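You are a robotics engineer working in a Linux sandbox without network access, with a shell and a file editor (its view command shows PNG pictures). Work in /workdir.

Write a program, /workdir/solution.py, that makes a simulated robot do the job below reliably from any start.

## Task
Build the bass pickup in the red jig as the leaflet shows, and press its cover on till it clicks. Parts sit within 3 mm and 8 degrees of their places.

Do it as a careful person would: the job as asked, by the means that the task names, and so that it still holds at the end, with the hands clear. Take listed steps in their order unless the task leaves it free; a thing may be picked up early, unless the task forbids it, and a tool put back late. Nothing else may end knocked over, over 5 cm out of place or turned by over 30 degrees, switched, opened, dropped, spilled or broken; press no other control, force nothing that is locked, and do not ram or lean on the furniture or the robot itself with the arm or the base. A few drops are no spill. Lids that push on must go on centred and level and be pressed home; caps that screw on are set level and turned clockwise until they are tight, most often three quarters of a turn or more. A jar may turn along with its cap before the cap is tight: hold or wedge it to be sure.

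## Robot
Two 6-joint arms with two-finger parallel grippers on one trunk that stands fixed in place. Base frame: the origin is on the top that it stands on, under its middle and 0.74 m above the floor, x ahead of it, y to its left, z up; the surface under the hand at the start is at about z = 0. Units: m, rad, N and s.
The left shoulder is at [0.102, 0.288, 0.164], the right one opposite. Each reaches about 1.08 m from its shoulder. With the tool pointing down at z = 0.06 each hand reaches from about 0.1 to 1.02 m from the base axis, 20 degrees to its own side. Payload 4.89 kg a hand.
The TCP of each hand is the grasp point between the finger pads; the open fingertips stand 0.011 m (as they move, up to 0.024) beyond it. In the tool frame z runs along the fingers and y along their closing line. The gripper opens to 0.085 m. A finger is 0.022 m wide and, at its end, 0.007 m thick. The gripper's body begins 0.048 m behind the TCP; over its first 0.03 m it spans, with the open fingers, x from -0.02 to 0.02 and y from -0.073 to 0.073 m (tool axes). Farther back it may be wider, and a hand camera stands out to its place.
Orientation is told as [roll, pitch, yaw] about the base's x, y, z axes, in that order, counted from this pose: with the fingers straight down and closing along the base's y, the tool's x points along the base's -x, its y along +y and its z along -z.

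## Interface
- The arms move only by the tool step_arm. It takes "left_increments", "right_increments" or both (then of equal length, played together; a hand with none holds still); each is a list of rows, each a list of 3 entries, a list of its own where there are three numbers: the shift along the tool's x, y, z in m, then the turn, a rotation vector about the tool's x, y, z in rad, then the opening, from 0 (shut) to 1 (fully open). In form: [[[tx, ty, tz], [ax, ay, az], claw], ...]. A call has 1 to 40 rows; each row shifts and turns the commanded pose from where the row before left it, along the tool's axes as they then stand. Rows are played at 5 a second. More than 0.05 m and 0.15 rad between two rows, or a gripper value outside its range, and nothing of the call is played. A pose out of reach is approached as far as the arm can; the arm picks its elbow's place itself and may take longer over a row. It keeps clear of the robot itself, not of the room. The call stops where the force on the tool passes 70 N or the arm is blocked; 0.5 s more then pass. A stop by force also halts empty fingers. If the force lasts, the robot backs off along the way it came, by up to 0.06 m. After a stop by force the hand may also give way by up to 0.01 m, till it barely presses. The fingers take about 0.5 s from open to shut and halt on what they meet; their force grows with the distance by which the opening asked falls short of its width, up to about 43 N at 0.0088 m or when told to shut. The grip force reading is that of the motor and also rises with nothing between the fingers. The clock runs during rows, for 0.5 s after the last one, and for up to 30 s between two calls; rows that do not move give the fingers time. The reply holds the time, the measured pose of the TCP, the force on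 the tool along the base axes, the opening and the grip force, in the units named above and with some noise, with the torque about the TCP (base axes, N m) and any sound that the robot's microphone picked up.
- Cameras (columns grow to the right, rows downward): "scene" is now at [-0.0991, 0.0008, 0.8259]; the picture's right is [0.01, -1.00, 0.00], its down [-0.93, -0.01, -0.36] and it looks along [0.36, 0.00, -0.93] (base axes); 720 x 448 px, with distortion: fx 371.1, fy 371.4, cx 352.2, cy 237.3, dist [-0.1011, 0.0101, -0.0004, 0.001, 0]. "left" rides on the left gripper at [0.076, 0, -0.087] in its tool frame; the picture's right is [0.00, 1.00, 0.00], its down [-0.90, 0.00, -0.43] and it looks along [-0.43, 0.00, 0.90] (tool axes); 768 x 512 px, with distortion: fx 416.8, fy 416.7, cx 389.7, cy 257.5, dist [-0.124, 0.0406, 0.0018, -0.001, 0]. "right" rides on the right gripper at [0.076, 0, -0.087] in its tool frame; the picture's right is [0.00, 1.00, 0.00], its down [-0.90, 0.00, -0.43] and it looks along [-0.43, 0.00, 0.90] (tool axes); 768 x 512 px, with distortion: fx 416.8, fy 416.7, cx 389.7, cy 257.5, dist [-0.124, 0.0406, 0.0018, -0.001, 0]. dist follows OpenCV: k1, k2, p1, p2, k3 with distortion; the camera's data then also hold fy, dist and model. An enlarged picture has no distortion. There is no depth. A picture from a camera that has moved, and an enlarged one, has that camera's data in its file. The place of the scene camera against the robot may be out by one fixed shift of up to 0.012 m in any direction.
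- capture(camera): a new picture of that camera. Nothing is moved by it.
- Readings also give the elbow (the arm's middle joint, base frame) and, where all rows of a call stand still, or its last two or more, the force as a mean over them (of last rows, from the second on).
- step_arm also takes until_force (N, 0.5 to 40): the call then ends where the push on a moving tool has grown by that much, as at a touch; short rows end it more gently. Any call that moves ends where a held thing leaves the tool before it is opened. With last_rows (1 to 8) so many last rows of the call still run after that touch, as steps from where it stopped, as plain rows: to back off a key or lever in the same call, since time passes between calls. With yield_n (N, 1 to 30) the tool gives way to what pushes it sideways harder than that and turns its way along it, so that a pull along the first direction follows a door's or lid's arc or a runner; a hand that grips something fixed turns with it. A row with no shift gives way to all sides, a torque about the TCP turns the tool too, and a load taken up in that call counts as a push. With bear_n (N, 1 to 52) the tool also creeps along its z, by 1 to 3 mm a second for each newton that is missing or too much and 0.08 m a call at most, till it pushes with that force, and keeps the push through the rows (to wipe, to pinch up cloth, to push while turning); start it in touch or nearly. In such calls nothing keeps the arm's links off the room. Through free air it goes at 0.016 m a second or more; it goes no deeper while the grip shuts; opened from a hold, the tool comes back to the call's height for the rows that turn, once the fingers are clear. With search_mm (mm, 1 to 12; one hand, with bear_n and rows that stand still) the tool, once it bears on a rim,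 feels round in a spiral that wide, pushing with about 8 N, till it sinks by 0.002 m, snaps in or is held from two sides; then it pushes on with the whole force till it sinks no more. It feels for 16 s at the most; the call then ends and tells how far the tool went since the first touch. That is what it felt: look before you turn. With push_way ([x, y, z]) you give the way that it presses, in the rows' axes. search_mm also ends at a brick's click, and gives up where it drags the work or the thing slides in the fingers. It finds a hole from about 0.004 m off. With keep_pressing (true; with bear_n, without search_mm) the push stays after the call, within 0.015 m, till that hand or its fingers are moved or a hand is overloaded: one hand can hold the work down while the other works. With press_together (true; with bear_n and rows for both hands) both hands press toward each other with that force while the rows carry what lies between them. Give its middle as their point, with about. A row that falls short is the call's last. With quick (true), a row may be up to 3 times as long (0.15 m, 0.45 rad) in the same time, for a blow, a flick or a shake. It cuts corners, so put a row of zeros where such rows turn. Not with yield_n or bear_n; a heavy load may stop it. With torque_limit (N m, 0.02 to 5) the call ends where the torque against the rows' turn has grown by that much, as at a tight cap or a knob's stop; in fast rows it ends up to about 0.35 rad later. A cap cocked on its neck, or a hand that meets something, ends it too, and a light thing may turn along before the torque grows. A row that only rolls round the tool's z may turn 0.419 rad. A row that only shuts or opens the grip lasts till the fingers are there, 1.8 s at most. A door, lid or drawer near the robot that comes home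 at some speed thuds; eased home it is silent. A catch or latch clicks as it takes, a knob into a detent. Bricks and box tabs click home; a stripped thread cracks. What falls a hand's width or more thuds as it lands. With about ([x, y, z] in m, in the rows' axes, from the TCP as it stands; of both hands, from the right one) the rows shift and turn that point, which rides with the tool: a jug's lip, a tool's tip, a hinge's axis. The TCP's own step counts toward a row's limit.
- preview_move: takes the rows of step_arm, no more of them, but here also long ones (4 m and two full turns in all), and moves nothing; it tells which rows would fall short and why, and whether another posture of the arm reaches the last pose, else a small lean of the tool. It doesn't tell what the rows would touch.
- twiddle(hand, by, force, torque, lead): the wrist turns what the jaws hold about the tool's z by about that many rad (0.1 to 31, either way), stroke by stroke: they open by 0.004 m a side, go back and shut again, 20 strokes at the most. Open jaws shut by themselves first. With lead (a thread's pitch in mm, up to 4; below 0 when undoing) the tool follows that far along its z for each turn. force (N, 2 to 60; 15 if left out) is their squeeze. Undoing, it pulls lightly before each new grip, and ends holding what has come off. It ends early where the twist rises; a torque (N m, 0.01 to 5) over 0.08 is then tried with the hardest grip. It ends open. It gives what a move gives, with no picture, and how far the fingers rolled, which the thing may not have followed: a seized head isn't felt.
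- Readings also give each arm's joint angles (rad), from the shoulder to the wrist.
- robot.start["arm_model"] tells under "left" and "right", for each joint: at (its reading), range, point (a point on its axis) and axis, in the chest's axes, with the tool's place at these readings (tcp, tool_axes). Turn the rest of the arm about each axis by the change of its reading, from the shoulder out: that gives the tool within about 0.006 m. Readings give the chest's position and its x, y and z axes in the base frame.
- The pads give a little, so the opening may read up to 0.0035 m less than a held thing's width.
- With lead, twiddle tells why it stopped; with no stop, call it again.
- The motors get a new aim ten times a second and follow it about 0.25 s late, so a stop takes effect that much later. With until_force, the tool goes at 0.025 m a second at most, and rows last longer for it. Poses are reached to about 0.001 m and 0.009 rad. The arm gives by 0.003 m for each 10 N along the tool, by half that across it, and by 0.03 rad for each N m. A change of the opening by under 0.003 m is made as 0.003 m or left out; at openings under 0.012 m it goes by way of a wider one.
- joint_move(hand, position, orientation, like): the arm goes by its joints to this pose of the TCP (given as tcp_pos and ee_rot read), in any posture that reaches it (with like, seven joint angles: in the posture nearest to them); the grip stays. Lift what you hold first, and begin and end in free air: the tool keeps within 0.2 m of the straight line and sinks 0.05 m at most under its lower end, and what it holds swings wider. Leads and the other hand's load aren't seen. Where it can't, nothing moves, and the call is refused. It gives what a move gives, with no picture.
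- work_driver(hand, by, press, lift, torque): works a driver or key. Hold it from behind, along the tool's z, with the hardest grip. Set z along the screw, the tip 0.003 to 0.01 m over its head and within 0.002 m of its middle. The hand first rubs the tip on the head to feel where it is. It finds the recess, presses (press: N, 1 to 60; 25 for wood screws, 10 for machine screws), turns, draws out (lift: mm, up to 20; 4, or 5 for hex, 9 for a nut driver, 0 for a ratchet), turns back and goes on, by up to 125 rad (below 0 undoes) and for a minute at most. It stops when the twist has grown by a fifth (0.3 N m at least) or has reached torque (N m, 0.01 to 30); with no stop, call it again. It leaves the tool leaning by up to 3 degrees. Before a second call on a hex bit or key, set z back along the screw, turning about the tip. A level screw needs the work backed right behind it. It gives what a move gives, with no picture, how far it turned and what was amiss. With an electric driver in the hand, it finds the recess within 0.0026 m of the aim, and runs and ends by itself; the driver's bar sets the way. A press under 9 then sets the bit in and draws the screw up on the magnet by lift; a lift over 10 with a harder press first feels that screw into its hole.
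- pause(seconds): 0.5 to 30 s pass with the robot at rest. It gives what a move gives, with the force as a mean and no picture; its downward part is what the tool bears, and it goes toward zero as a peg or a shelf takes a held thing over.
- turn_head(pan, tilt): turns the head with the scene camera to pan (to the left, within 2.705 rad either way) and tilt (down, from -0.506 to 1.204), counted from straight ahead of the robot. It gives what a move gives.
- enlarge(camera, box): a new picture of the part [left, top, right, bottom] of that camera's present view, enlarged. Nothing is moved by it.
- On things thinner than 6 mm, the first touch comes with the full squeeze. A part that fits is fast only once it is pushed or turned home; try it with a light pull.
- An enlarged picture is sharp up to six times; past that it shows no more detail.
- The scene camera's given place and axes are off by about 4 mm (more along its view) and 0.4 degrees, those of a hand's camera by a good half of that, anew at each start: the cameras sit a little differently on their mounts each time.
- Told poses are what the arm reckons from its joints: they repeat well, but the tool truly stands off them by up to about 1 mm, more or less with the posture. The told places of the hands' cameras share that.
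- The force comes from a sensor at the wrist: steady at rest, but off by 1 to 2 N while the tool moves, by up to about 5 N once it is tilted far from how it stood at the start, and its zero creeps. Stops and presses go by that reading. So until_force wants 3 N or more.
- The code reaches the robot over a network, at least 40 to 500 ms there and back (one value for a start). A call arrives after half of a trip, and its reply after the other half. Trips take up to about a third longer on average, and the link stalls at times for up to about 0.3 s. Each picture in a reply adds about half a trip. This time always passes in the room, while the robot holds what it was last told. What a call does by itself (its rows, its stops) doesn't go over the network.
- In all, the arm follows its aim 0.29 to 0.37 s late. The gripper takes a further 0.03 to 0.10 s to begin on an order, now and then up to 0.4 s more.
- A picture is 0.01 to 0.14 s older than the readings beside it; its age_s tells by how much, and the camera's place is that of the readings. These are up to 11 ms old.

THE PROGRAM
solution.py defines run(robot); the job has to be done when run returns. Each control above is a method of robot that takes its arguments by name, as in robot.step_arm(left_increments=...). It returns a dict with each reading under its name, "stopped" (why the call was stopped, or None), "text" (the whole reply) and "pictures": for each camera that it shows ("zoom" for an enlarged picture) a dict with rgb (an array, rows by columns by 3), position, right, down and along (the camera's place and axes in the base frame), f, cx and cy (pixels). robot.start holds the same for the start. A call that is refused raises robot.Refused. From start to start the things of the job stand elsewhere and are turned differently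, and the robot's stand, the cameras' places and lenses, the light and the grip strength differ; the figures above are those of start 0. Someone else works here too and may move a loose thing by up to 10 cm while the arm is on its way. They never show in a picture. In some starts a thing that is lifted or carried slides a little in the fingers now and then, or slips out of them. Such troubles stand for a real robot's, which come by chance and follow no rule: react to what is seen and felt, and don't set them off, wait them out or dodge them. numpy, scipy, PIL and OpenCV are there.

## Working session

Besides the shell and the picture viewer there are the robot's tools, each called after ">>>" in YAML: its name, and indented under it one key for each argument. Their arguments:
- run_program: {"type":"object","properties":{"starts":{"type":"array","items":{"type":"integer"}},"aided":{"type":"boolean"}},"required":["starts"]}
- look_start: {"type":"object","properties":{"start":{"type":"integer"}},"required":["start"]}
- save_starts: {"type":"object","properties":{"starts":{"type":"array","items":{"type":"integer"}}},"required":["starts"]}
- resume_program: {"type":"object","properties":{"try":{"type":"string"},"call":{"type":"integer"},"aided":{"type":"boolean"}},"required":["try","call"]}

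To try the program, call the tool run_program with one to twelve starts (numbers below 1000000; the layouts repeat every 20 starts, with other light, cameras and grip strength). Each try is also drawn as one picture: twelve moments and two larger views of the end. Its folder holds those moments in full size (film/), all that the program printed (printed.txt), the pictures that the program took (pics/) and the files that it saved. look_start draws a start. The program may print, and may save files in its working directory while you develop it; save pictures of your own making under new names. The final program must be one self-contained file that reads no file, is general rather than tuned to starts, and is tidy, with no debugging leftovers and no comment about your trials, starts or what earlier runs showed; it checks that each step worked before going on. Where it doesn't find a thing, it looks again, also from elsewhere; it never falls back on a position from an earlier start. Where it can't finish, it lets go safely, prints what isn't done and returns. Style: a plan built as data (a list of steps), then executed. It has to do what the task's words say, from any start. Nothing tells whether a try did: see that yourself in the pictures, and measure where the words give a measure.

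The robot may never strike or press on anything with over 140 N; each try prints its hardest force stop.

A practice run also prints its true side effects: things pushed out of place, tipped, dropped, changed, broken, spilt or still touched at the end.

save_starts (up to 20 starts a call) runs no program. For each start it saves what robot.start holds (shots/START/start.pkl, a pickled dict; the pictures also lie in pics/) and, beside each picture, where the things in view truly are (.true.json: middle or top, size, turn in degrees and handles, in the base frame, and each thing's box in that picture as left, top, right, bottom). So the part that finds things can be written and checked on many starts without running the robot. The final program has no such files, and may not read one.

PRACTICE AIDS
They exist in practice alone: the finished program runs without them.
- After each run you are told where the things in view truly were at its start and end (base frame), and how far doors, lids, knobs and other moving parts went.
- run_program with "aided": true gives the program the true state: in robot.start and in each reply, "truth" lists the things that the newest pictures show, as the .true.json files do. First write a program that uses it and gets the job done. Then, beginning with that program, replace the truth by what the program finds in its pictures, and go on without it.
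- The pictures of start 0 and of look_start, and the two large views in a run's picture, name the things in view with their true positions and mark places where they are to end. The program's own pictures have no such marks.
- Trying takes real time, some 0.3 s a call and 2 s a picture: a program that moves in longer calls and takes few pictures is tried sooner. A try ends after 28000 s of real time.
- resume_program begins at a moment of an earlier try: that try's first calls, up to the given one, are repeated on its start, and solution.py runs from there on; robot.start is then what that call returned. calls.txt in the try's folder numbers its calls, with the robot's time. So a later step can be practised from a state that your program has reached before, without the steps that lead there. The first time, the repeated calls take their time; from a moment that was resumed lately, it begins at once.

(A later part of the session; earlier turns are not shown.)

```bash
cd /workdir; cat src/j_builder.py src/i_grasp.py
```

```text
# ---------------------------------------------------------------- the plan

@dataclass(frozen=True, eq=False)
class Step:
    """Puts a part at a place on the part of an earlier step, or on the jig."""
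    title: str
    shape: Shape
    place: np.ndarray
    onto: "Step" = None
    clicks: bool = False


def make_plan():
    plate = Step("baseplate into the jig", PLATE, frame(z=JIG.half[2] - RECESS + PLATE.half[2]))
    spacers = [Step(f"{end} spacer onto its pins", SPACER, frame(x, 0, 4.25, np.pi / 2), plate)
               for end, x in (("left", 40), ("right", -40))]
    bar = Step("alnico bar between the ribs", BAR, frame(z=4.25), plate)
    coils = {row: Step(f"{row} coil onto its pins", COIL, frame(0, y, 13.25), plate) for row, y in (("front", 12), ("rear", -12))}
    poles = [Step(f"pole piece {number} into the {row} coil", POLE, frame(x, 0, -1), coil)
             for row, coil in coils.items() for number, x in enumerate(POLE_XS, 1)]
    cover = Step("cover on till it clicks", COVER, frame(z=12.25), plate, clicks=True)
    return [plate, *spacers, bar, *coils.values(), *poles, cover]


# ---------------------------------------------------------------- doing the steps

ATTEMPTS = 8
SQUEEZE = 6.0
SEATED_WITHIN = 0.9
NUDGES = [np.zeros(3), *around(np.zeros(3), 1.2)[::2], *around(np.zeros(3), 2.2)[1::2]]


class Builder:
    """Carries out the steps of the plan."""

    def __init__(self, robot):
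        self.bench = Bench()
        self.pilot = Pilot(robot, self.bench)
        self.scout, self.planner = Scout(self.pilot), Planner(self.pilot)
        self.fitted = {}

    def prepare(self):
        """Finds the jig and the leaflet, gets to know both cameras, and surveys the bench."""
        for arm in self.pilot.arms:
            arm.rise(max(360 - arm.pose[2, 3], 0))
        for _ in range(3):
            try:
                for arm in self.pilot.arms:
                    self.pilot.park(arm)
                self.scout.find_jig()
                self.scout.find_leaflet()
                for arm in self.pilot.arms_for((0, 0))[::-1]:
                    self.scout.calibrate(arm)
                return self.scout.survey()
            except Setback as setback:
                print(f"looking round: {setback}")
        raise Setback("the bench cannot be made out")

    def seats(self, step):
        return alike(step.shape, (self.bench.jig if step.onto is None else self.fitted[step.onto].pose) @ step.place)

    def carry_out(self, step):
        self.scout.start_afresh()
        self.bench.tried.clear()
        for arm in self.pilot.arms:
            arm.barred.clear()
        for attempt in range(ATTEMPTS):
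            try:
                if attempt:
                    self.recover(step)
                part = self.fallen_home(step) or self.insert(step, self.fetch(step))
                self.confirm(step, self.pilot.working, part)
                self.fitted[step] = part
                return
            except Setback as setback:
                print(f"{step.title}: {setback}")
        raise Setback(f"{ATTEMPTS} attempts have failed")

    def fallen_home(self, step):
        """A loose part that seems to lie in the step's seat already; None if there is none."""
        for part in self.bench.loose(step.shape):
            if distance(part.pose, self.seats(step)[0]) < 2.5 and is_level(part) and self.bench.tries(part) < 2:
                part.pose = nearest_of(self.seats(step), part.pose)
                return part
        return None

    def fetch(self, step):
        """Brings a part to above its seat; an awkward one is set straight first. Gives the arm that holds it."""
        handling = HANDLING[step.shape]
        for _ in range(ATTEMPTS):
            part = self.scout.choose(step.shape)
            direct = self.planner.grasp(part, self.seats(step), handling.drop) if is_level(part) else None
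            grasp = direct or self.planner.staging_grasp(part)
            if grasp is None:
                self.bench.note_try(part)
                self.scout.search(part.pose[:3, 3], 50)
            elif self.approach(part, grasp):
                self.take(part, grasp)
                if direct:
                    self.carry(grasp.arm, grasp.goal, max(handling.entry + 8, 24))
                    return grasp.arm
                self.set_down(grasp.arm, grasp.goal)
        raise Setback(f"no {step.shape.name} can be taken")

    def approach(self, part, grasp):
        """Hovers over the part and looks again; tells whether the grasp still holds good."""
        arm, before = grasp.arm, part.pose
        self.pilot.employ(arm)
        arm.grip(grasp.opening)
        if not self.pilot.travel(arm, raised(before @ grasp.hold, HOVER), [before @ grasp.hold]):
            return False
        self.scout.scan(arm.photograph(outline(part, 30)), before[:3, 3], 35, {part.shape, POLE})
        if part not in self.bench.parts:
            self.bench.note_try(part)
            self.scout.search(before[:3, 3], 125)
            return False
        change = twist_of(inverse(before) @ part.pose)
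        if np.linalg.norm(change[:3]) > 4 or np.linalg.norm(change[3:]) > (0.3 if part.shape.is_round else 0.08):
            return False
        return self.planner.room_to_take(arm, part, grasp.hold, grasp.width, grasp.opening) > 0.7

    def take(self, part, grasp):
        arm, tool = grasp.arm, part.pose @ grasp.hold
        self.bench.note_try(part)
        if not arm.move(raised(tool, 20), 8) or arm.feel(raised(tool, 3)) or not arm.move(tool):
            raise Setback(f"the fingers met something on their way to the {part.shape.name}")
        arm.grip(grasp.width - SQUEEZE)
        if not -PAD_GIVE < arm.gap - grasp.width < 1.5:
            raise Setback(f"the fingers did not close on the {part.shape.name}")
        arm.load, arm.heard_click = Load(part, inverse(grasp.hold), grasp.width), False
        arm.rise(HOVER)
        arm.check_load()

    def carry(self, arm, goal, height):
        """Brings the held part to this height above the goal."""
        tool = goal @ inverse(arm.load.pose)
        if not self.pilot.travel(arm, raised(tool, height), [raised(tool, 1)]):
            raise Setback(f"there is no way to carry the {arm.load.part.shape.name}")
        arm.check_load()

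    def let_go(self, arm, pose):
        """Opens the fingers and lifts them off the part, which comes to rest in this pose."""
        part, width = arm.load.part, arm.load.width
        part.pose, arm.load = pose, None
        arm.grip(width + LET_GO)
        arm.rise(HOVER)
        return part

    def set_down(self, arm, goal):
        self.carry(arm, goal, 20)
        self.scout.refit_load(arm, arm.photograph(outline(arm.held_part(), 10)))
        tool = goal @ inverse(arm.load.pose)
        arm.move(raised(tool, 7), 8)
        arm.feel(raised(tool, -4), 3, 1.5)
        arm.check_load()
        self.let_go(arm, next(iter(self.bench.rests(arm.load.part.shape, goal)), goal))

    def insert(self, step, arm):
        """Lines the held part up by sight and lowers it by touch; where it meets a rim, it is eased in or tried close by."""
        handling, load = HANDLING[step.shape], arm.load
        support = self.scout.line_up(arm, self.fitted.get(step.onto))
        seat = nearest_of(alike(step.shape, support @ step.place), arm.held_part().pose)
        low = self.planner.release_height(arm, load.part, seat @ inverse(load.pose), load.width, handling.drop + 2)
        if low is None:
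            raise Setback(f"the {step.shape.name} has slid too far in the fingers")
        inside = max(handling.entry - 2.5, low)
        for nudge in NUDGES:
            tool = shifted(seat, nudge) @ inverse(load.pose)
            arm.move(raised(tool, handling.entry + 2.5), 4)
            held_up = arm.feel(raised(tool, inside), 3, 1) and arm.height_above(tool) > inside + 1.2
            if held_up and arm.has_load():
                arm.bear_down(4, 1.0)
            arm.check_load()
            if not held_up or arm.height_above(tool) < inside + 1.2:
                if inside > low:
                    arm.feel(raised(tool, low), 8, 2.5)
                return self.let_go(arm, seat)
            arm.rise(5)
        raise Setback(f"the {step.shape.name} does not enter")

    def confirm(self, step, arm, part):
        """Presses the part home, and checks by touch and by sight that it is there."""
        tool = self.reach_over(arm, part)
        height = self.height_felt(arm, tool)
        for force in (20, 35, 52) if step.clicks else (10, 20):
            if arm.heard_click if step.clicks else height < SEATED_WITHIN:
                break
            arm.bear_down(force, 0 if step.clicks else 1.5)
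            arm.move(raised(tool, height + 6), 4)
            height = self.height_felt(arm, tool)
        arm.move(raised(tool, HOVER), 8)
        arm.grip(2 * part.shape.half[1] + 24)
        if abs(height) > 1.5 or step.clicks and not arm.heard_click or not self.scout.is_in_seat(arm, part):
            self.bench.note_try(part)
            part.pose = raised(part.pose, max(height, 0))
            raise Setback(f"the {part.shape.name} is not home")
        part.seated = True

    def reach_over(self, arm, part):
        """Brings the fingers above the part, ready to press; gives the pose in which they should touch it."""
        handling = HANDLING[part.shape]
        touch = raised(handling.press_at, part.shape.half[2] + finger_reach(handling.press_gap)) @ DOWN
        tools = [pose @ touch for pose in alike(part.shape, levelled(part.pose)) if pose[2, 2] > 0]
        arm.grip(handling.press_gap)
        for tool in sorted(tools, key=lambda tool: -tool[:3, 0] @ arm.pose[:3, 0]):
            if self.pilot.travel(arm, raised(tool, 24)):
                return tool
        raise Setback(f"there is no way to feel the {part.shape.name}")

    def height_felt(self, arm, tool):
        """How far above this pose the tool touches something."""
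        arm.feel(raised(tool, -4), 4, 2.5)
        return arm.height_above(tool)

    def recover(self, step):
        """Empties the working hand, lifts it, and looks where things have got to; a lost part may have fallen home."""
        arm = self.pilot.working or self.pilot.arms[0]
        below = carried(arm.pose, (0, 0, 25)) * (1, 1, 0) + JIG_HEIGHT * UP
        if arm.has_load():
            arm.rise(20)
            self.set_down(arm, self.planner.resting_goal(arm))
        elif arm.load is not None:
            lost, arm.load, seat = arm.load.part, None, self.seats(step)[0]
            lost.pose = seat
            if np.linalg.norm((seat[:3, 3] - below)[:2]) > 60:
                self.bench.parts.remove(lost)
            self.scout.start_afresh()
        else:
            arm.grip(arm.gap + LET_GO)
            arm.rise(HOVER)
        self.scout.check_jig()
        self.scout.search(below, 110)

    def stand_clear(self):
        """Sets down what is still held, if need be straight below the hand, and parks the working arm."""
        arm = self.pilot.working
        if arm is not None and arm.has_load():
            with suppress(Setback):
                self.set_down(arm, self.planner.resting_goal(arm))
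        if arm is not None and arm.has_load():
            arm.feel(raised(arm.aim, -arm.aim[2, 3]))
            self.let_go(arm, arm.held_part().pose)
        if arm is not None:
            arm.load = None
            try:
                self.pilot.park(arm)
            except Setback:
                arm.rise(100)


def run(robot):
    builder, plan = Builder(robot), make_plan()
    try:
        builder.prepare()
        for step in plan:
            builder.carry_out(step)
    except Setback as setback:
        print(f"Giving up: {setback}.")
    builder.stand_clear()
    undone = [step.title for step in plan if step not in builder.fitted]
    print("Not done: " + "; ".join(undone) if undone else "The pickup is built and its cover has clicked home.")


# ---------------------------------------------------------------- choosing grasps

@dataclass(frozen=True)
class Handle:
    """Two opposite faces of a part. The pose is midway between their upper edges, with y across them.

    Bites tell how far down the faces the fingers reach, offsets how far along them. On a narrow handle
    the bite counts at its middle, elsewhere at the fingers' lowest corner.
    """
    pose: np.ndarray
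    width: float
    bites: tuple
    offsets: tuple = (0,)
    cost: float = 0.0
    narrow: bool = False
    turns: int = 2


@dataclass(frozen=True)
class Handling:
    """How a kind of part is held, how far above its seat it begins to enter, how far it may settle by itself,
    and where and how far apart the fingers are that press on it."""
    handles: tuple
    entry: float
    drop: float
    press_gap: float = 0.0
    press_at: np.ndarray = field(default_factory=frame)


def both_ways(*offsets):
    return (0, *offsets, *(-offset for offset in offsets))


def askew(shape):
    """Handles on two opposite long edges of a tipped part, for a hand that has no room to tip as far."""
    for roll in (0.3, 0.42):
        _, y, z = carried(frame(roll=-roll), shape.half)
        yield from (Handle(frame(roll=side * roll) @ frame(z=-z), 2 * y, (2.5, 1.7), both_ways(10, 20)) for side in (-1, 1))


HANDLING = {
    PLATE: Handling((*(Handle(frame(x, z=19.25), 27, (14, 10)) for x in (-40, 40)),
                     Handle(frame(z=1.25), 54, (4,), both_ways(12, 24))), RECESS, 5, 22),
    SPACER: Handling((Handle(frame(z=3), 10, (4.8,), both_ways(6)),
                      Handle(frame(z=3, yaw=np.pi / 2), 46, (4.8,), cost=3)), 18, 8, 10, frame(12, yaw=np.pi / 2)),
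    BAR: Handling((Handle(frame(z=3), 13, (4.8, 4), both_ways(10, 20)),
                   Handle(frame(z=3, yaw=np.pi / 2), 68, (4.8,), cost=3)), 6, 1),
    COIL: Handling((Handle(frame(z=6), 23, (9, 5.5, 3.5), both_ways(10, 20, 30)), *askew(COIL)), 12, 7),
    POLE: Handling((Handle(frame(z=11), 9.5, (11, 8, 5.5, 3.4), both_ways(5), narrow=True, turns=12),), 18, 10),
    COVER: Handling((Handle(frame(z=11), 54, (14, 9, 5), both_ways(12, 24)),), 22, 1)}
LYING_POLE_HANDLES = (Handle(frame(x=-4.75, pitch=-np.pi / 2), 9.5, (8.6,), both_ways(2, 4, 6, 8)),
                      Handle(frame(x=-4.75, pitch=-np.pi / 2) @ frame(yaw=np.pi / 2), 22, (8.6, 7, 6), both_ways(4, 8), narrow=True))
LEANS = both_ways(0.2, 0.4, 0.6, 0.8, 1.05)
HOVER, LET_GO = 32.0, 5.0


@dataclass(frozen=True)
class Grasp:
    """An arm, its tool's pose in the part's frame, the width held, and where the part is to go."""
    arm: Arm
    hold: np.ndarray
    width: float
    opening: float
    goal: np.ndarray


def holds(part):
    """Ways to hold a part as it rests: cost, tool pose in the part's frame, width."""
    lying = is_lying(part.shape, part.pose)
    for handle in LYING_POLE_HANDLES if lying else HANDLING[part.shape].handles:
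        turns = np.linspace(0, 2 * np.pi, handle.turns, endpoint=False)
        for bite, offset, turn, lean in itertools.product(handle.bites, handle.offsets, turns, LEANS):
            along_face, along_tips = (0, offset) if handle.narrow else (offset, -11 * np.sign(lean))
            tips = frame(along_face, 0, -bite, pitch=lean) @ frame(along_tips)
            cost = handle.cost + 40 / bite + 5 * abs(lean) + abs(offset) / (5 if handle.narrow else 12)
            yield cost, handle.pose @ frame(yaw=turn) @ tips @ DOWN @ frame(z=-finger_reach(handle.width)), handle.width


def alike(shape, pose):
    """The poses of a part that come to the same as this one."""
    if not shape.is_round:
        return [pose, pose @ frame(yaw=np.pi)]
    return [pose @ frame(yaw=yaw, roll=roll) for roll in (0, np.pi) for yaw in np.arange(8) * np.pi / 4]


class Planner:
    """Finds grasps with room for the hand both where a part is and where it is to go."""

    def __init__(self, pilot):
        self.pilot, self.bench = pilot, pilot.bench

    def room_to_take(self, arm, part, hold, width, opening):
        """The room round the open fingers on their way down to a part, up to 4 mm."""
        tool, others = part.pose @ hold, self.bench.obstacles(part)
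        way = [raised(tool, height) for height in (2, 8, 16, HOVER)]
        if any(self.pilot.room(arm, [tool], gap, others) < 0.4 for gap in (width, opening)):
            return 0
        if arm.is_barred_from(way[-1]) or self.pilot.meets_other_arm(arm, way[::3]):
            return 0
        return min(self.pilot.room(arm, way, opening, others + part.solids()), 4)

    def opening_for(self, arm, part, hold, width):
        """The opening that has the most room, and that room."""
        best = 0, 0
        if self.pilot.room(arm, [part.pose @ hold], width, self.bench.obstacles(part)) > 0.4:
            for margin in (12, 8, 5, 3.5):
                if best[0] < margin / 2 - 0.5:
                    opening = min(width + margin, FULL_GAP)
                    best = max(best, (self.room_to_take(arm, part, hold, width, opening), opening))
        return best[::-1]

    def release_height(self, arm, part, tool, width, drop):
        """How far above this tool pose the fingers have room to let go; None if that is more than the drop."""
        others = self.bench.obstacles(part)

        def is_clear(height):
            return all(self.pilot.room(arm, [raised(tool, height)], gap, others) > 0.45 for gap in (width, width + LET_GO))

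        if tool[2, 2] > -0.4 or not is_clear(drop):
            return None
        return next((height for height in np.arange(0, drop, 0.5) if is_clear(height)), drop)

    def best_goal(self, arm, part, hold, width, goals, drop):
        """The cost of bringing the held part to the handiest of the goals, and that goal."""
        start, best = joints_for(part.pose @ hold, arm.side), (np.inf, None)
        for goal in goals:
            tool = goal @ hold
            height = self.release_height(arm, part, tool, width, drop)
            hover = [raised(tool, HOVER)]
            if height is not None and self.pilot.room(arm, hover, width, self.bench.tall_things()) > 8:
                cost = 0.3 * height + 0.1 * np.abs(joints_for(tool, arm.side) - start).sum()
                if cost < best[0] and not arm.is_barred_from(hover[0]) and not self.pilot.meets_other_arm(arm, hover):
                    best = cost, goal
        return best

    def grasp(self, part, goals, drop):
        """The best grasp for bringing the part to one of the goals; None if there is none."""
        arms = self.pilot.arms_for(part.pose[:3, 3])
        options = [(cost + 1.5 * rank, arm, hold, width) for cost, hold, width in holds(part) for rank, arm in enumerate(arms)]
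        best, least, weighed = None, np.inf, 0
        for cost, arm, hold, width in sorted(options, key=lambda option: option[0]):
            if cost >= least or weighed == 12:
                break
            opening, room = self.opening_for(arm, part, hold, width)
            cost += 4 - room
            if room > 1 and cost < least:
                extra, goal = self.best_goal(arm, part, hold, width, goals, drop)
                weighed += goal is not None
                if cost + extra < least:
                    best, least = Grasp(arm, hold, width, opening, goal), cost + extra
        return best

    def free_spots(self, part, stance):
        """A few poses in which the part would rest on bare board or table, with room all round."""
        bench, shape, spots = self.bench, part.shape, []
        upright = [solid for solid in bench.obstacles(part) if solid.pose[2, 3] + solid.half[2] > BOARD_TOP + 1]
        places = carried(bench.board, list(itertools.product(range(-320, 241, 20), range(-100, 161, 20), (0,))))
        home = (part.pose[:3, 3] + carried(bench.jig, (0, 60, 0))) / 2
        body = shape.solids[0].moved(stance).skin(8)[:, :3]
        depth = -body[:, 2].min()
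        for x, y, _ in places[np.argsort(np.linalg.norm(places - home, axis=1))]:
            level = frame(x, y, 0, yaw_of(bench.board))
            ground = bench.ground(carried(level, np.vstack([body + shift for shift in around(np.zeros(3), 12)])))
            if np.ptp(ground) < 0.5 and ground[0] < BOARD_TOP + 1 and x > 170:
                level = raised(level, ground[0] + depth)
                if clearance(np.c_[carried(level, body), np.zeros(len(body))], upright) > 24:
                    if all(distance(level, spot) > 50 for spot in spots):
                        spots.append(level @ stance)
            if len(spots) == 3:
                break
        return spots

    def resting_goals(self, part):
        """Lists of poses for setting the part aside: level or upright, else lying if a pole, else as tipped as it is."""
        yield [pose for spot in self.free_spots(part, np.eye(4)) for pose in alike(part.shape, spot)]
        if part.shape.is_round:
            spots = self.free_spots(part, frame(pitch=np.pi / 2))
            yield [spot @ frame(roll=roll) for spot in spots for roll in np.arange(4) * np.pi / 2]
        else:
            yield self.free_spots(part, inverse(levelled(part.pose)) @ part.pose)

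    def staging_grasp(self, part):
        """A grasp for setting an awkward part straight, or at least where there is room."""
        return next(filter(None, (self.grasp(part, goals, 1) for goals in self.resting_goals(part))), None)

    def resting_goal(self, arm):
        """Where the held part can be set aside; failing that, where it came from."""
        load = arm.load
        choices = (self.best_goal(arm, load.part, inverse(load.pose), load.width, goals, 2)[1] for goals in self.resting_goals(load.part))
        return next((goal for goal in choices if goal is not None), load.part.pose)
```

```bash
cd /workdir; cat src/h_scout.py src/f_bench.py src/g_pilot.py
```

```text
# ---------------------------------------------------------------- finding things

@dataclass(frozen=True)
class Look:
    """How to tell a kind of part from above: its stance, the least score, and the range of log(red / blue)."""
    shape: Shape
    stance: np.ndarray
    pitch: float
    least: float
    warmth: tuple


LOOKS = [Look(COVER, frame(z=20), 1.5, 0.66, (-0.3, 0.6)),
         Look(PLATE, frame(z=16), 1.5, 0.55, (0.2, 1.5)),
         Look(COIL, frame(z=14), 1.2, 0.54, (-0.6, 0.4)),
         Look(BAR, frame(z=17), 1.2, 0.6, (-0.6, 0.15)),
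         Look(SPACER, frame(z=17), 0.9, 0.62, (0.12, 0.9)),
         Look(POLE, frame(z=15), 0.5, 0.45, (-0.6, 0.35)),
         Look(POLE, frame(z=7, pitch=np.pi / 2), 0.7, 0.42, (-0.6, 0.35))]
STOCK = {PLATE: 1, SPACER: 2, BAR: 1, COIL: 2, POLE: 8, COVER: 1}
CELLS = [(170, 190), (170, 20), (170, -150), (0, -150), (0, 20), (0, 190),
         (-170, 190), (-170, 20), (-170, -150), (-340, -150), (-340, 20), (-340, 190)]
WIDER_CELLS = [(x, y) for x in (-85, -255, -425, 85, 255, 425, -595) for y in (-65, 105, 275, -235) if y > -200 or x < -200]


def is_lying(shape, pose):
    return shape.is_round and tilt_of(pose) > 0.8


def is_level(part):
    return tilt_of(part.pose) < 0.03


def outline(part, margin):
    """The corners of a box round a part."""
    corners = np.array(list(itertools.product((-1, 1), repeat=3))) * part.shape.half
    return np.vstack([carried(part.pose, corners) + shift for shift in around(np.zeros(3), margin)])


def look_of(shape, pose):
    return next(look for look in LOOKS if look.shape is shape and is_lying(shape, look.stance) == is_lying(shape, pose))


def has_colour(view, shape, pose, known=False):
    """Tells a part from cloth, jig, holes and bare board by the colour of its top.

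    A lying pole shines in streaks. A standing one is brighter than a hole, unless it mirrors the hand that has come for it.
    """
    along, across = np.meshgrid(np.linspace(-0.7, 0.7, 9), np.linspace(-0.7, 0.7, 9))
    lying = is_lying(shape, pose)
    face = (-np.sqrt(1 - across ** 2), across, along) if lying else (along * 0.8, across, 1 + 0 * along)
    colours = view.colours(carried(pose, np.stack(face, -1) * shape.half), 0.3)
    red, green, blue = 2 * np.log(np.median(colours, (0, 1)))
    low, high = look_of(shape, pose).warmth
    if not low < red - blue < high or green - (red + blue) / 2 < -0.15:
        return False
    if lying:
        streaks = colours.mean((1, 2))
        return streaks.std() > max(0.33, 1.25 * (colours.mean(2) - streaks[:, None]).std())
    surround = view.colours(pose[:3, 3] + 35 * np.stack([along, across, 0 * along], -1), 1)
    return known or not shape.is_round or np.median(colours) > 0.6 * np.median(surround)


def overlap(a, b):
    """Tells whether two parts would cover one another, seen from above."""
    body_a, body_b = (part.shape.solids[0].moved(shifted(part.pose, -part.pose[2, 3] * UP)) for part in (a, b))
    if distance(body_a.pose, body_b.pose) > np.linalg.norm(body_a.half) + np.linalg.norm(body_b.half):
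        return False
    return min(one.distance_to(other.skin(4)[:, :3] * (1, 1, 0)).min()
               for one, other in ((body_a, body_b), (body_b, body_a))) < -min(2.5, 0.9 * min(*body_a.half, *body_b.half))


class Scout:
    """Finds the jig, the leaflet and the parts, and keeps the model of the bench up to date."""

    def __init__(self, pilot):
        self.pilot, self.bench = pilot, pilot.bench
        self.unsearched = []

    def overview(self, arm, pose):
        if not self.pilot.travel(arm, pose @ DOWN):
            return []
        return [arm.photograph(carried(arm.pose @ LENS, [(-9, -9, 1), (9, 9, 1)]))]

    def find_jig(self):
        """Looks down from high up, from one place after another, till the jig shows."""
        for x, y in ((300, 0), (300, 200), (300, -200), (450, 100), (450, -100), (230, 0)):
            arm = self.pilot.arms_for((x, y))[0]
            for view in self.overview(arm, frame(x, y, 330, pitch=0.25)):
                for rough in sweep(view, JIG, frame(z=JIG_HEIGHT), np.array([x - 20.0, y, 0]), 230, 2.0, 0.25)[:6]:
                    match = fit(JIG, rough.pose, [view], (3, 3, 3, 0.003, 0.003, 0.03))
                    red, green, blue = np.median(view.colours(carried(match.pose, around((0, 0, 7), 38))[None], 1)[0], 0)
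                    if match.score > 0.55 and red > 1.15 * max(green, blue):
                        return self.bench.move_jig(frame(*match.pose[:3, 3], yaw_of(match.pose) % np.pi))
        raise Setback("the jig is nowhere in sight")

    def check_jig(self):
        """Looks whether the jig is still in its place, and finds it again if it is not."""
        for _ in range(2):
            centre = self.bench.jig[:3, 3]
            view = next(filter(None, (self.pilot.look(arm, centre, 90, 250) for arm in self.pilot.arms_for(centre))), None)
            match = view and fit(JIG, self.bench.jig, [view], (3, 3, 0.3, 0.002, 0.002, 0.03), self.bodies())
            if match and match.score > 0.65:
                return self.bench.move_jig(match.pose)
            self.find_jig()

    def find_leaflet(self):
        expected = self.bench.board @ frame(70, -150, -JIG_HEIGHT)
        views = []
        for aside in (230, 140):
            for arm in self.pilot.arms_for((0, 0)):
                views += self.overview(arm, expected @ frame(arm.side * aside, -30, 400, (arm.side + 1) * np.pi / 2, 0.1))
            match = leaflet_in(views, expected)
            if match.score > 0.4:
                self.bench.leaflet = match.pose
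                return
        raise Setback("the leaflet is nowhere in sight")

    def calibrate(self, arm):
        """Learns how the camera sits from views all round the jig, and the height of the hand from a touch."""
        bench, views, poses = self.bench, [], []
        arm.lens_error = np.eye(4)
        for quarter, height in ((0, 220), (0, 85), (1, 85), (2, 85), (3, 85)):
            pose = bench.jig @ frame(z=height, yaw=(-1 - arm.side * quarter) * np.pi / 2) @ frame(x=60 - 0.55 * height) @ DOWN
            if self.pilot.travel(arm, pose):
                view = arm.photograph(carried(bench.jig, JIG.rims[:, :3] * 1.1))
                match = fit(JIG, bench.jig, [view], (3, 3, 3, 0.01, 0.01, 0.02))
                if match.score > 0.55:
                    views.append(view)
                    poses.append(match.pose)
        if len(views) < 3:
            raise Setback(f"the {arm.name} camera has too few views of the jig")
        error, seen = lens_error_from(views, poses)
        felt = self.touch_jig(arm, seen) - JIG.half[2]
        arm.lens_error = frame(*LENS[2, :3] * (seen[2, 3] - felt)) @ error
        if not any(other.offset.any() for other in self.pilot.arms):
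            bench.jig = bench.board = frame(*seen[:2, 3], JIG_HEIGHT, yaw_of(seen))
        arm.shift_origin(bench.jig[:3, 3] - (*seen[:2, 3], felt))

    def touch_jig(self, arm, jig):
        """The height at which the shut fingers touch the jig's rim."""
        arm.grip(0)
        hover = jig @ frame(0, 36, JIG.half[2] + finger_reach(0) + 12, -np.pi / 2) @ DOWN
        if not self.pilot.travel(arm, hover) or not arm.feel(raised(hover, -20)):
            raise Setback(f"the {arm.name} hand does not feel the jig")
        height = arm.height_above(frame(z=finger_reach(0)))
        arm.move(raised(hover, 10))
        arm.grip(FULL_GAP)
        return height

    def settle(self, shape, pose, view, slack=1.5, caught=False):
        """The best fit of a part that rests about here; a caught one may also hang just as the pose says."""
        hiders, sight = self.bench.tall_things(), view.eye - pose[:3, 3]
        best = Match(pose, 0.0)
        for rest in self.bench.rests(shape, pose) + ([pose] if caught else []):
            tipped = (tilt_of(rest) > 0.03 or rest is pose) and not shape.is_round
            rest = shifted(rest, sight * (1, 1, 0) * (rest[2, 3] - pose[2, 3]) / sight[2])
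            lean = 0.06 if tipped else 0.002
            turn = 0.001 if shape.is_round and not is_lying(shape, rest) else 0.02 * slack * (3 if shape.is_round else 1)
            match = fit(shape, rest, [view], (slack, slack, 1.0 if tipped else 0.3, lean, lean, turn), hiders)
            if match.score - 0.03 * tipped > best.score:
                best = Match(match.pose, match.score - 0.03 * tipped)
        return best

    def is_possible(self, part, view):
        """Tells whether the part stands clear of the robot and the leaflet, and is not a seated one seen again."""
        x, y, _ = centre = part.pose[:3, 3]
        tops = [carried(other.pose, other.shape.half * UP) for other in (part, *self.bench.seated()) if other.shape is part.shape]
        pixels = view.pixels(np.array(tops))
        return (np.hypot(x - SHOULDER[0], abs(y) + SHOULDER[1]) > 85
                and all(solid.distance_to(centre) > 3 for solid in self.bench.tall_things())
                and (np.linalg.norm(pixels[1:] - pixels[0], axis=1) > 5 * view.scale(centre)).all())

    def scan(self, view, centre, span, shapes):
        """Brings the model up to date within a square about the centre."""
        bench, known, found = self.bench, self.bench.loose(), []
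        for part in known:
            if np.abs(part.pose[:2, 3] - centre[:2]).max() < span and view.shows(part.pose[None, :3, 3], bench.tall_things())[0]:
                match = self.settle(part.shape, part.pose, view, 0.8, bench.is_on_jig(part))
                if match.score > 0.85 * look_of(part.shape, part.pose).least and has_colour(view, part.shape, match.pose, True):
                    part.pose, part.score = match.pose, match.score
                else:
                    bench.parts.remove(part)
        for look in (look for look in LOOKS if look.shape in shapes):
            roughs = sweep(view, look.shape, look.stance, centre * (1, 1, 0), span, look.pitch, 0.55 * look.least)
            for rough in roughs[:40 if look.shape.is_round else 6]:
                if has_colour(view, look.shape, rough.pose):
                    match = self.settle(look.shape, rough.pose, view)
                    part = Part(look.shape, match.pose, match.score)
                    if match.score > look.least and has_colour(view, part.shape, part.pose) and self.is_possible(part, view):
                        found.append(part)
        kept = []
        for part in sorted(bench.loose() + found, key=lambda part: -part.score - 0.3 * (not part.shape.is_round) - 0.05 * (part in known)):
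            if not any(overlap(part, other) for other in kept):
                kept.append(part)
        bench.parts = bench.seated() + kept

    def search(self, centre, span=95, lean=0.0):
        """Scans a square about the centre from above, with whichever camera gets a view of it."""
        for _ in range(20):
            if min(solid.distance_to(centre) for solid in self.bench.tall_things()) < 0.45 * span:
                centre = centre + (10 * np.sign(self.bench.board[0, 3] - centre[0]), 0, 0)
        wanted = [shape for shape, count in STOCK.items() if sum(part.shape is shape for part in self.bench.seated()) < count]
        for arm in self.pilot.arms_for(centre):
            view = self.pilot.look(arm, centre, 1.2 * span, 120 + 2 * span, lean)
            if view:
                return self.scan(view, centre, span, wanted)

    def survey(self):
        for x, y in CELLS:
            self.search(carried(self.bench.board, (x, y, 0)))

    def start_afresh(self):
        """Counts the whole bench as still to be searched, from above and then from the side."""
        self.unsearched = [(x, y, lean) for lean in (0.0, 0.3) for x, y in CELLS + WIDER_CELLS]

    def choose(self, shape):
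        """The loose part of this kind to take next; the search goes on while none is known that promises well."""
        bench = self.bench
        while self.unsearched and all(bench.tries(part) > 3 for part in bench.loose(shape)):
            x, y, lean = self.unsearched.pop(0)
            self.search(carried(bench.board, (x, y, 0)), lean=lean)
        if not bench.loose(shape):
            raise Setback(f"no {shape.name} is in sight")
        return min(bench.loose(shape), key=lambda part: (bench.tries(part) - 2.5 * bench.is_on_jig(part), -part.score))

    def refit_load(self, arm, view):
        """Sees how the held part lies: the fingers give sideways, and it may have slid or swung between them."""
        shape, guess, axes = arm.load.part.shape, arm.pose @ arm.load.pose, arm.pose[:3, :3]
        first = fit(shape, guess, [view], (0.4, 1.2, 0.3, 0.004, 0.01, 0.004), axes=axes)
        aside = axes[:, 1] * ((first.pose - guess)[:3, 3] @ axes[:, 1])
        view.blinds = [solid.moved(frame(*aside)) for solid in view.blinds]
        held, *slid = (fit(shape, shifted(guess, aside), [view], (across, 0.5, along, 0.004, turn, 0.006), axes=axes)
                       for across, along, turn in ((0.4, 0.3, 0.01), (0.4, 2.5, 0.08), (2.5, 0.3, 0.08)))
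        best = max(slid, key=lambda match: match.score)
        arm.load.pose = inverse(arm.pose) @ (best if best.score > held.score + 0.08 else held).pose

    def bodies(self, *but):
        return [part.solids()[0] for part in self.bench.seated() if part not in but]

    def follow_jig(self, arm, part):
        """Makes the jig's place in the model agree with what this camera sees past the part."""
        view = arm.photograph(carried(self.bench.jig, JIG.rims[:, :3] * 1.05))
        match = fit(JIG, self.bench.jig, [view], (1.2, 1.2, 0.2, 0.002, 0.002, 0.01), self.bodies() + part.solids()[:1])
        if match.score < 0.6:
            raise Setback("the jig is not where it was")
        self.bench.move_jig(match.pose)

    def fit_on_jig(self, part, view, spread, hiders):
        """Where a part that sits level on the jig is, and how well it shows there."""
        shape = PLATE_PINS if part.shape is PLATE else part.shape
        return fit(shape, part.pose, [view], (spread, spread, 0.1, 0.001, 0.001, spread / 80), hiders)

    def line_up(self, arm, support):
        """Sees the held part and what it goes onto, a seated part or else the jig; gives the pose of that."""
        held = arm.held_part()
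        self.follow_jig(arm, held)
        view = arm.photograph(np.vstack([outline(held, 8), *([] if support is None else [outline(support, 3)])]))
        self.refit_load(arm, view)
        if support is None:
            return self.bench.jig
        return self.fit_on_jig(support, view, 0.3, self.bodies(support) + arm.held_part().solids()[:1]).pose

    def is_in_seat(self, arm, part):
        """Tells whether the part shows at its place in the model, and notes just where."""
        before = inverse(self.bench.jig) @ part.pose
        self.follow_jig(arm, part)
        seat = part.pose = self.bench.jig @ before
        match = self.fit_on_jig(part, arm.photograph(outline(part, 8)), 0.7, self.bodies())
        part.pose = frame(*match.pose[:2, 3], seat[2, 3], yaw_of(match.pose))
        return match.score > 0.4 and distance(seat, part.pose) < 2


# ---------------------------------------------------------------- the model of the bench

UP = np.array([0.0, 0.0, 1.0])
JIG_HEIGHT, BOARD_TOP = 16.0, 9.0
TABLE = block((-2000, 2000), (-2000, 2000), (-500, 0))
ALL_LOW_THINGS = TABLE.moved(frame(z=38))
RACK_HOLES = [(x, y, -7) for x in (-235, -195, -155, -115) for y in (33, 85)]
FIXTURES = [block((-260, 260), (-115, 115), (-30, -7), 8),
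            *(block((-250, -100), (y - 13, y + 13), (-7, 2)) for y in (33, 85)),
            *(block((x - 4, x + 4), (-15, 25), (-7, 1)) for x in (143, 207)),
            *(block((x - 4, x + 4), (82, 98), (-7, 1)) for x in (89, 131)),
            *(block((x - 6, x + 6), (y - 4, y + 4), (-7, 1)) for x in (180, 225) for y in (73, 103))]
LEAFLET_UNSEEN = block((360, 760), (-290, 460), (0, 275))
LEAFLET_BODY = block((-214, 214), (-156, 156), (-130, 4)).moved(LEAFLET_LEAN)


@dataclass(eq=False)
class Part:
    shape: Shape
    pose: np.ndarray
    score: float = 1.0
    seated: bool = False

    def solids(self):
        return [solid.moved(self.pose) for solid in self.shape.solids]


@dataclass(eq=False)
class Load:
    """A part in a hand, its pose in the tool frame, and its width between the fingers."""
    part: Part
    pose: np.ndarray
    width: float

    def balls(self):
        return np.vstack([solid.moved(self.pose).skin(7) for solid in self.part.shape.solids])


@dataclass(eq=False)
class Bench:
    """Where the jig, the board with its holders, the leaflet and the parts are.

    The board's frame is that of the jig when it was first seen. Tried are the places reached for in the present step.
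    """
    jig: np.ndarray = None
    board: np.ndarray = None
    leaflet: np.ndarray = None
    parts: list = field(default_factory=list)
    tried: list = field(default_factory=list)

    def fixtures(self):
        if self.jig is None:
            return [TABLE.moved(frame(z=70))]
        return [TABLE, JIG.solids[0].moved(self.jig), *(solid.moved(self.board) for solid in FIXTURES)]

    def move_jig(self, pose):
        """Moves the jig, and what is seated in it, to this place and heading."""
        pose = frame(*pose[:2, 3], JIG_HEIGHT, yaw_of(pose))
        for part in self.seated():
            part.pose = pose @ inverse(self.jig) @ part.pose
        self.jig, self.board = pose, pose if self.board is None else self.board

    def tall_things(self):
        return [*MAST, LEAFLET_UNSEEN if self.leaflet is None else LEAFLET_BODY.moved(self.leaflet)]

    def obstacles(self, *but):
        """All that is in the way; a faint find among the many edges on the jig does not count."""
        parts = self.seated() + [part for part in self.loose() if part.score > 0.55 or not self.is_on_jig(part)]
        return [*self.fixtures(), *self.tall_things(), *(solid for part in parts if part not in but for solid in part.solids())]

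    def loose(self, shape=None):
        return [part for part in self.parts if not part.seated and shape in (None, part.shape)]

    def seated(self):
        return [part for part in self.parts if part.seated]

    def note_try(self, part):
        self.tried.append(part.pose[:2, 3].copy())

    def tries(self, part):
        return sum(np.linalg.norm(place - part.pose[:2, 3]) < 6 for place in self.tried)

    def is_on_jig(self, part):
        return JIG.solids[0].distance_to(carried(inverse(self.jig), part.pose[:3, 3]) * (1, 1, 0)) < 0

    def ground(self, points):
        """The height of the table, fixture or seated part under each point."""
        heights = np.zeros(len(points))
        for solid in self.fixtures() + [solid for part in self.seated() for solid in part.solids()]:
            under = solid.distance_to(np.c_[points[:, :2], np.full(len(points), solid.pose[2, 3])]) < 0
            heights[under] = np.maximum(heights[under], solid.pose[2, 3] + solid.half[2])
        return heights

    def rests(self, shape, pose):
        """The poses in which a part may rest about here, level or tipped over an edge."""
        if shape.is_round:
            return self.pole_rests(pose)
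        top = carried(pose, (0, 0, shape.half[2]))
        foot = frame(*top[:2], 0, yaw_of(pose))
        spots = shape.solids[0].skin(1.5)[:, :3]
        spots = spots[spots[:, 2] < 0.01 - shape.half[2]]
        spots[:, 2] = self.ground(carried(foot, spots))
        facets = ConvexHull(np.vstack([spots, spots * (1, 1, 0) - UP])).equations
        planes = -facets[facets[:, 2] > 0.6][:, [0, 1, 3]] / facets[facets[:, 2] > 0.6][:, 2:3]
        chosen = [planes[(planes @ (x, y, 1)).argmin()] for x, y in ((0, 0), (5, 0), (-5, 0), (0, 4), (0, -4))]
        poses = [foot @ frame(z=c, pitch=-np.arctan(a), roll=np.arctan(b)) @ frame(z=shape.half[2])
                 for a, b, c in dict.fromkeys(tuple(plane.round(2)) for plane in chosen)]
        return [shifted(rest, (top - carried(rest, (0, 0, shape.half[2]))) * (1, 1, 0)) for rest in poses]

    def pole_rests(self, pose):
        x, y, _ = pose[:3, 3]
        if tilt_of(pose) < 0.8:
            holes = [carried(self.board, RACK_HOLES), *(carried(part.pose, [(along, 0, -12) for along in POLE_XS])
                                                        for part in self.seated() if part.shape is COIL)]
            floors = [z for *centre, z in np.vstack(holes) if np.hypot(*np.subtract(centre, (x, y))) < 3]
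            floors += [*self.ground(pose[None, :3, 3]), *(z for z in self.ground(around(pose[:3, 3], 4)) if z <= BOARD_TOP)]
            return [frame(x, y, z + POLE.half[2]) for z in dict.fromkeys(np.round(floors, 1))]
        heights = self.ground(carried(pose, [(0, side, end) for side in (-1.5, 1.5) for end in (-7, 7)]))
        lying = frame(x, y, heights.max() + POLE.corner, np.arctan2(pose[1, 2], pose[0, 2]), np.pi / 2)
        return [lying] if np.ptp(heights) < 1 else []


# ---------------------------------------------------------------- planning and making moves

LIFTS = sorted(itertools.product((0, 12, 25, 50, 120), repeat=2), key=sum)
PARKING = [(400, 520, 320), (480, 600, 380)]


def swing(start, goal, side):
    """Tool poses along an even turn of all joints, without the start."""
    first, last = joints_for([start, goal], side)
    if np.isnan(first + last).any():
        return [goal]
    rough = posture(np.linspace(first, last, 13), side)[0]
    steps = np.array([twist_of(inverse(a) @ b) for a, b in zip(rough, rough[1:])])
    rows = 12 * max(np.linalg.norm(steps[:, :3], axis=1).max() / 30, np.linalg.norm(steps[:, 3:], axis=1).max() / 0.125)
    return [*posture(np.linspace(first, last, int(rows) + 2), side)[0][1:-1], goal]


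class Pilot:
    """Moves one arm at a time, clear of everything in the model of the bench."""

    def __init__(self, robot, bench):
        self.bench = bench
        self.arms = [Arm(robot, "left"), Arm(robot, "right")]
        self.working = None

    def arms_for(self, point):
        """Both arms, the one that suits this place first."""
        border = 0 if self.working is None else -70 * self.working.side
        return self.arms if point[1] > border else self.arms[::-1]

    def room(self, arm, poses, width, solids, load=None):
        """The least room round the fingers and their load at these poses, with more kept round the arm."""
        poses = np.asarray(poses)
        balls = arm_balls(poses, arm.side, round(width))
        if balls is None:
            return -np.inf
        tips = finger_balls(round(width)) if load is None else np.vstack([finger_balls(round(width)), load.balls()])
        return min(clearance(placed_balls(poses, tips), solids, 20), clearance(balls[:, 9:], solids, 26) - 6)

    def meets_other_arm(self, arm, poses):
        """Tells whether the arm comes near the other one, as that stands when parked."""
        other = self.arms[arm is self.arms[0]]
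        parked = frame(*np.multiply(PARKING[0], (1, other.side, 1))) @ DOWN if other is self.working else other.pose
        own, others = arm_balls(np.asarray(poses), arm.side, 85), arm_balls(parked[None], other.side, 85)
        return own is not None and others is not None and ball_gap(own, others).min() < 60

    def routes(self, arm, goal):
        """Ways to the goal, short ones first: a straight leg out, swings, and a straight leg in."""
        start, dice = arm.aim, np.random.default_rng(0)
        ends = [(shifted(start, out * way_out), shifted(goal, back * way_in)) for out, back in LIFTS
                for way_out, way_in in ((UP, UP), (-start[:3, 2], -goal[:3, 2]))]
        for first, last in ends:
            yield first, last
        for _ in range(150):
            first, last = ends[dice.integers(len(ends))]
            place = dice.uniform((220, -50, 110), (480, 420, 420)) * (1, arm.side, 1)
            yield first, frame(*place, yaw=dice.uniform(-np.pi, np.pi)) @ DOWN, last

    def travel(self, arm, goal, then=()):
        """Takes the arm to the goal, if there is a way and it can go on from there as told."""
        self.employ(arm)
        solids, asked = self.bench.obstacles(arm.load and arm.load.part), 0

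        def room(poses, *more):
            return self.room(arm, poses, arm.gap, [*solids, *more], arm.load)

        room_out, room_in = min(room([arm.aim]) - 0.3, 2), min(room([goal]) - 0.3, 2)
        short_cut = line_between(arm.aim, goal, 10)
        if len(short_cut) < 8 and room(short_cut) > max(min(room_out, room_in), 0):
            return self.follow(arm, [*short_cut, goal])
        for stops in self.routes(arm, goal) if room_in > -1 else ():
            if room(stops, ALL_LOW_THINGS) < 10:
                continue
            leg_out, leg_in = line_between(arm.aim, stops[0], 20), line_between(stops[-1], goal, 20)
            if room(leg_out) < room_out or room(leg_in) < room_in:
                continue
            swings = [swing(a, b, arm.side) for a, b in zip(stops, stops[1:])]
            if any(room(leg, ALL_LOW_THINGS) < 10 for leg in swings):
                continue
            poses = [pose for leg in (leg_out, *swings, leg_in) for pose in (*leg, leg[-1])]
            if self.meets_other_arm(arm, poses[::3]):
                continue
            if arm.can_play([*poses, *then]):
                return self.follow(arm, poses)
            asked += 1
            if asked == 3:
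                break
        arm.barred.append(goal)
        return False

    def follow(self, arm, poses):
        if not arm.play(poses):
            arm.check_load()
            raise Setback(f"the {arm.name} arm stopped on its way")
        return True

    def employ(self, arm):
        """Parks the other arm, if that has been at work."""
        if self.working not in (None, arm):
            self.park(self.working)
        self.working = arm

    def park(self, arm):
        self.working = arm
        if not any(self.travel(arm, frame(x, arm.side * y, z) @ DOWN) for x, y, z in PARKING):
            raise Setback(f"the {arm.name} arm finds no way out")
        self.working = None

    def outlooks(self, arm, centre, reach, lean):
        """Tool poses from which the camera looks down on the centre at about this lean, handy ones first."""
        poses, costs = [], []
        for extra, bearing, yaw in itertools.product((0, 0.2, 0.4, 0.6), np.arange(8) * np.pi / 4, np.arange(12) * np.pi / 6):
            if lean + extra > 0 or bearing == 0:
                slant = twisted((lean + extra) * np.array([0, 0, 0, np.cos(bearing), np.sin(bearing), 0]))
                pose = frame(*centre) @ slant @ frame(0, 0, reach, yaw, 0.25) @ DOWN @ frame(*-LENS[:3, 3])
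                poses.append(pose)
                costs.append(12 * extra + 2 * tilt_of(pose))
        moves = np.abs(joints_for(poses, arm.side) - joints_for(arm.pose, arm.side)) @ (1, 1, 1, 0.5, 0.5, 0.5)
        return [poses[k] for k in np.argsort(np.nan_to_num(moves, nan=99) + costs)]

    def look(self, arm, centre, radius, reach, lean=0.0, unlike=()):
        """A picture of the place from another side than the views in unlike; None if there is no such view."""
        solids, points, tries = self.bench.obstacles(), around(centre, radius), 0
        for pose in self.outlooks(arm, centre, reach, lean):
            eye = (pose @ LENS)[:3, 3]
            if any(unit(eye - centre) @ unit(view.eye - centre) > 0.94 for view in unlike):
                continue
            if any(solid.hides(eye, centre) for solid in self.bench.tall_things()):
                continue
            if self.room(arm, [pose], arm.gap, solids) > 12:
                if self.travel(arm, pose):
                    return arm.photograph(points)
                tries += 1
                if tries == 6:
                    break
        return None
```

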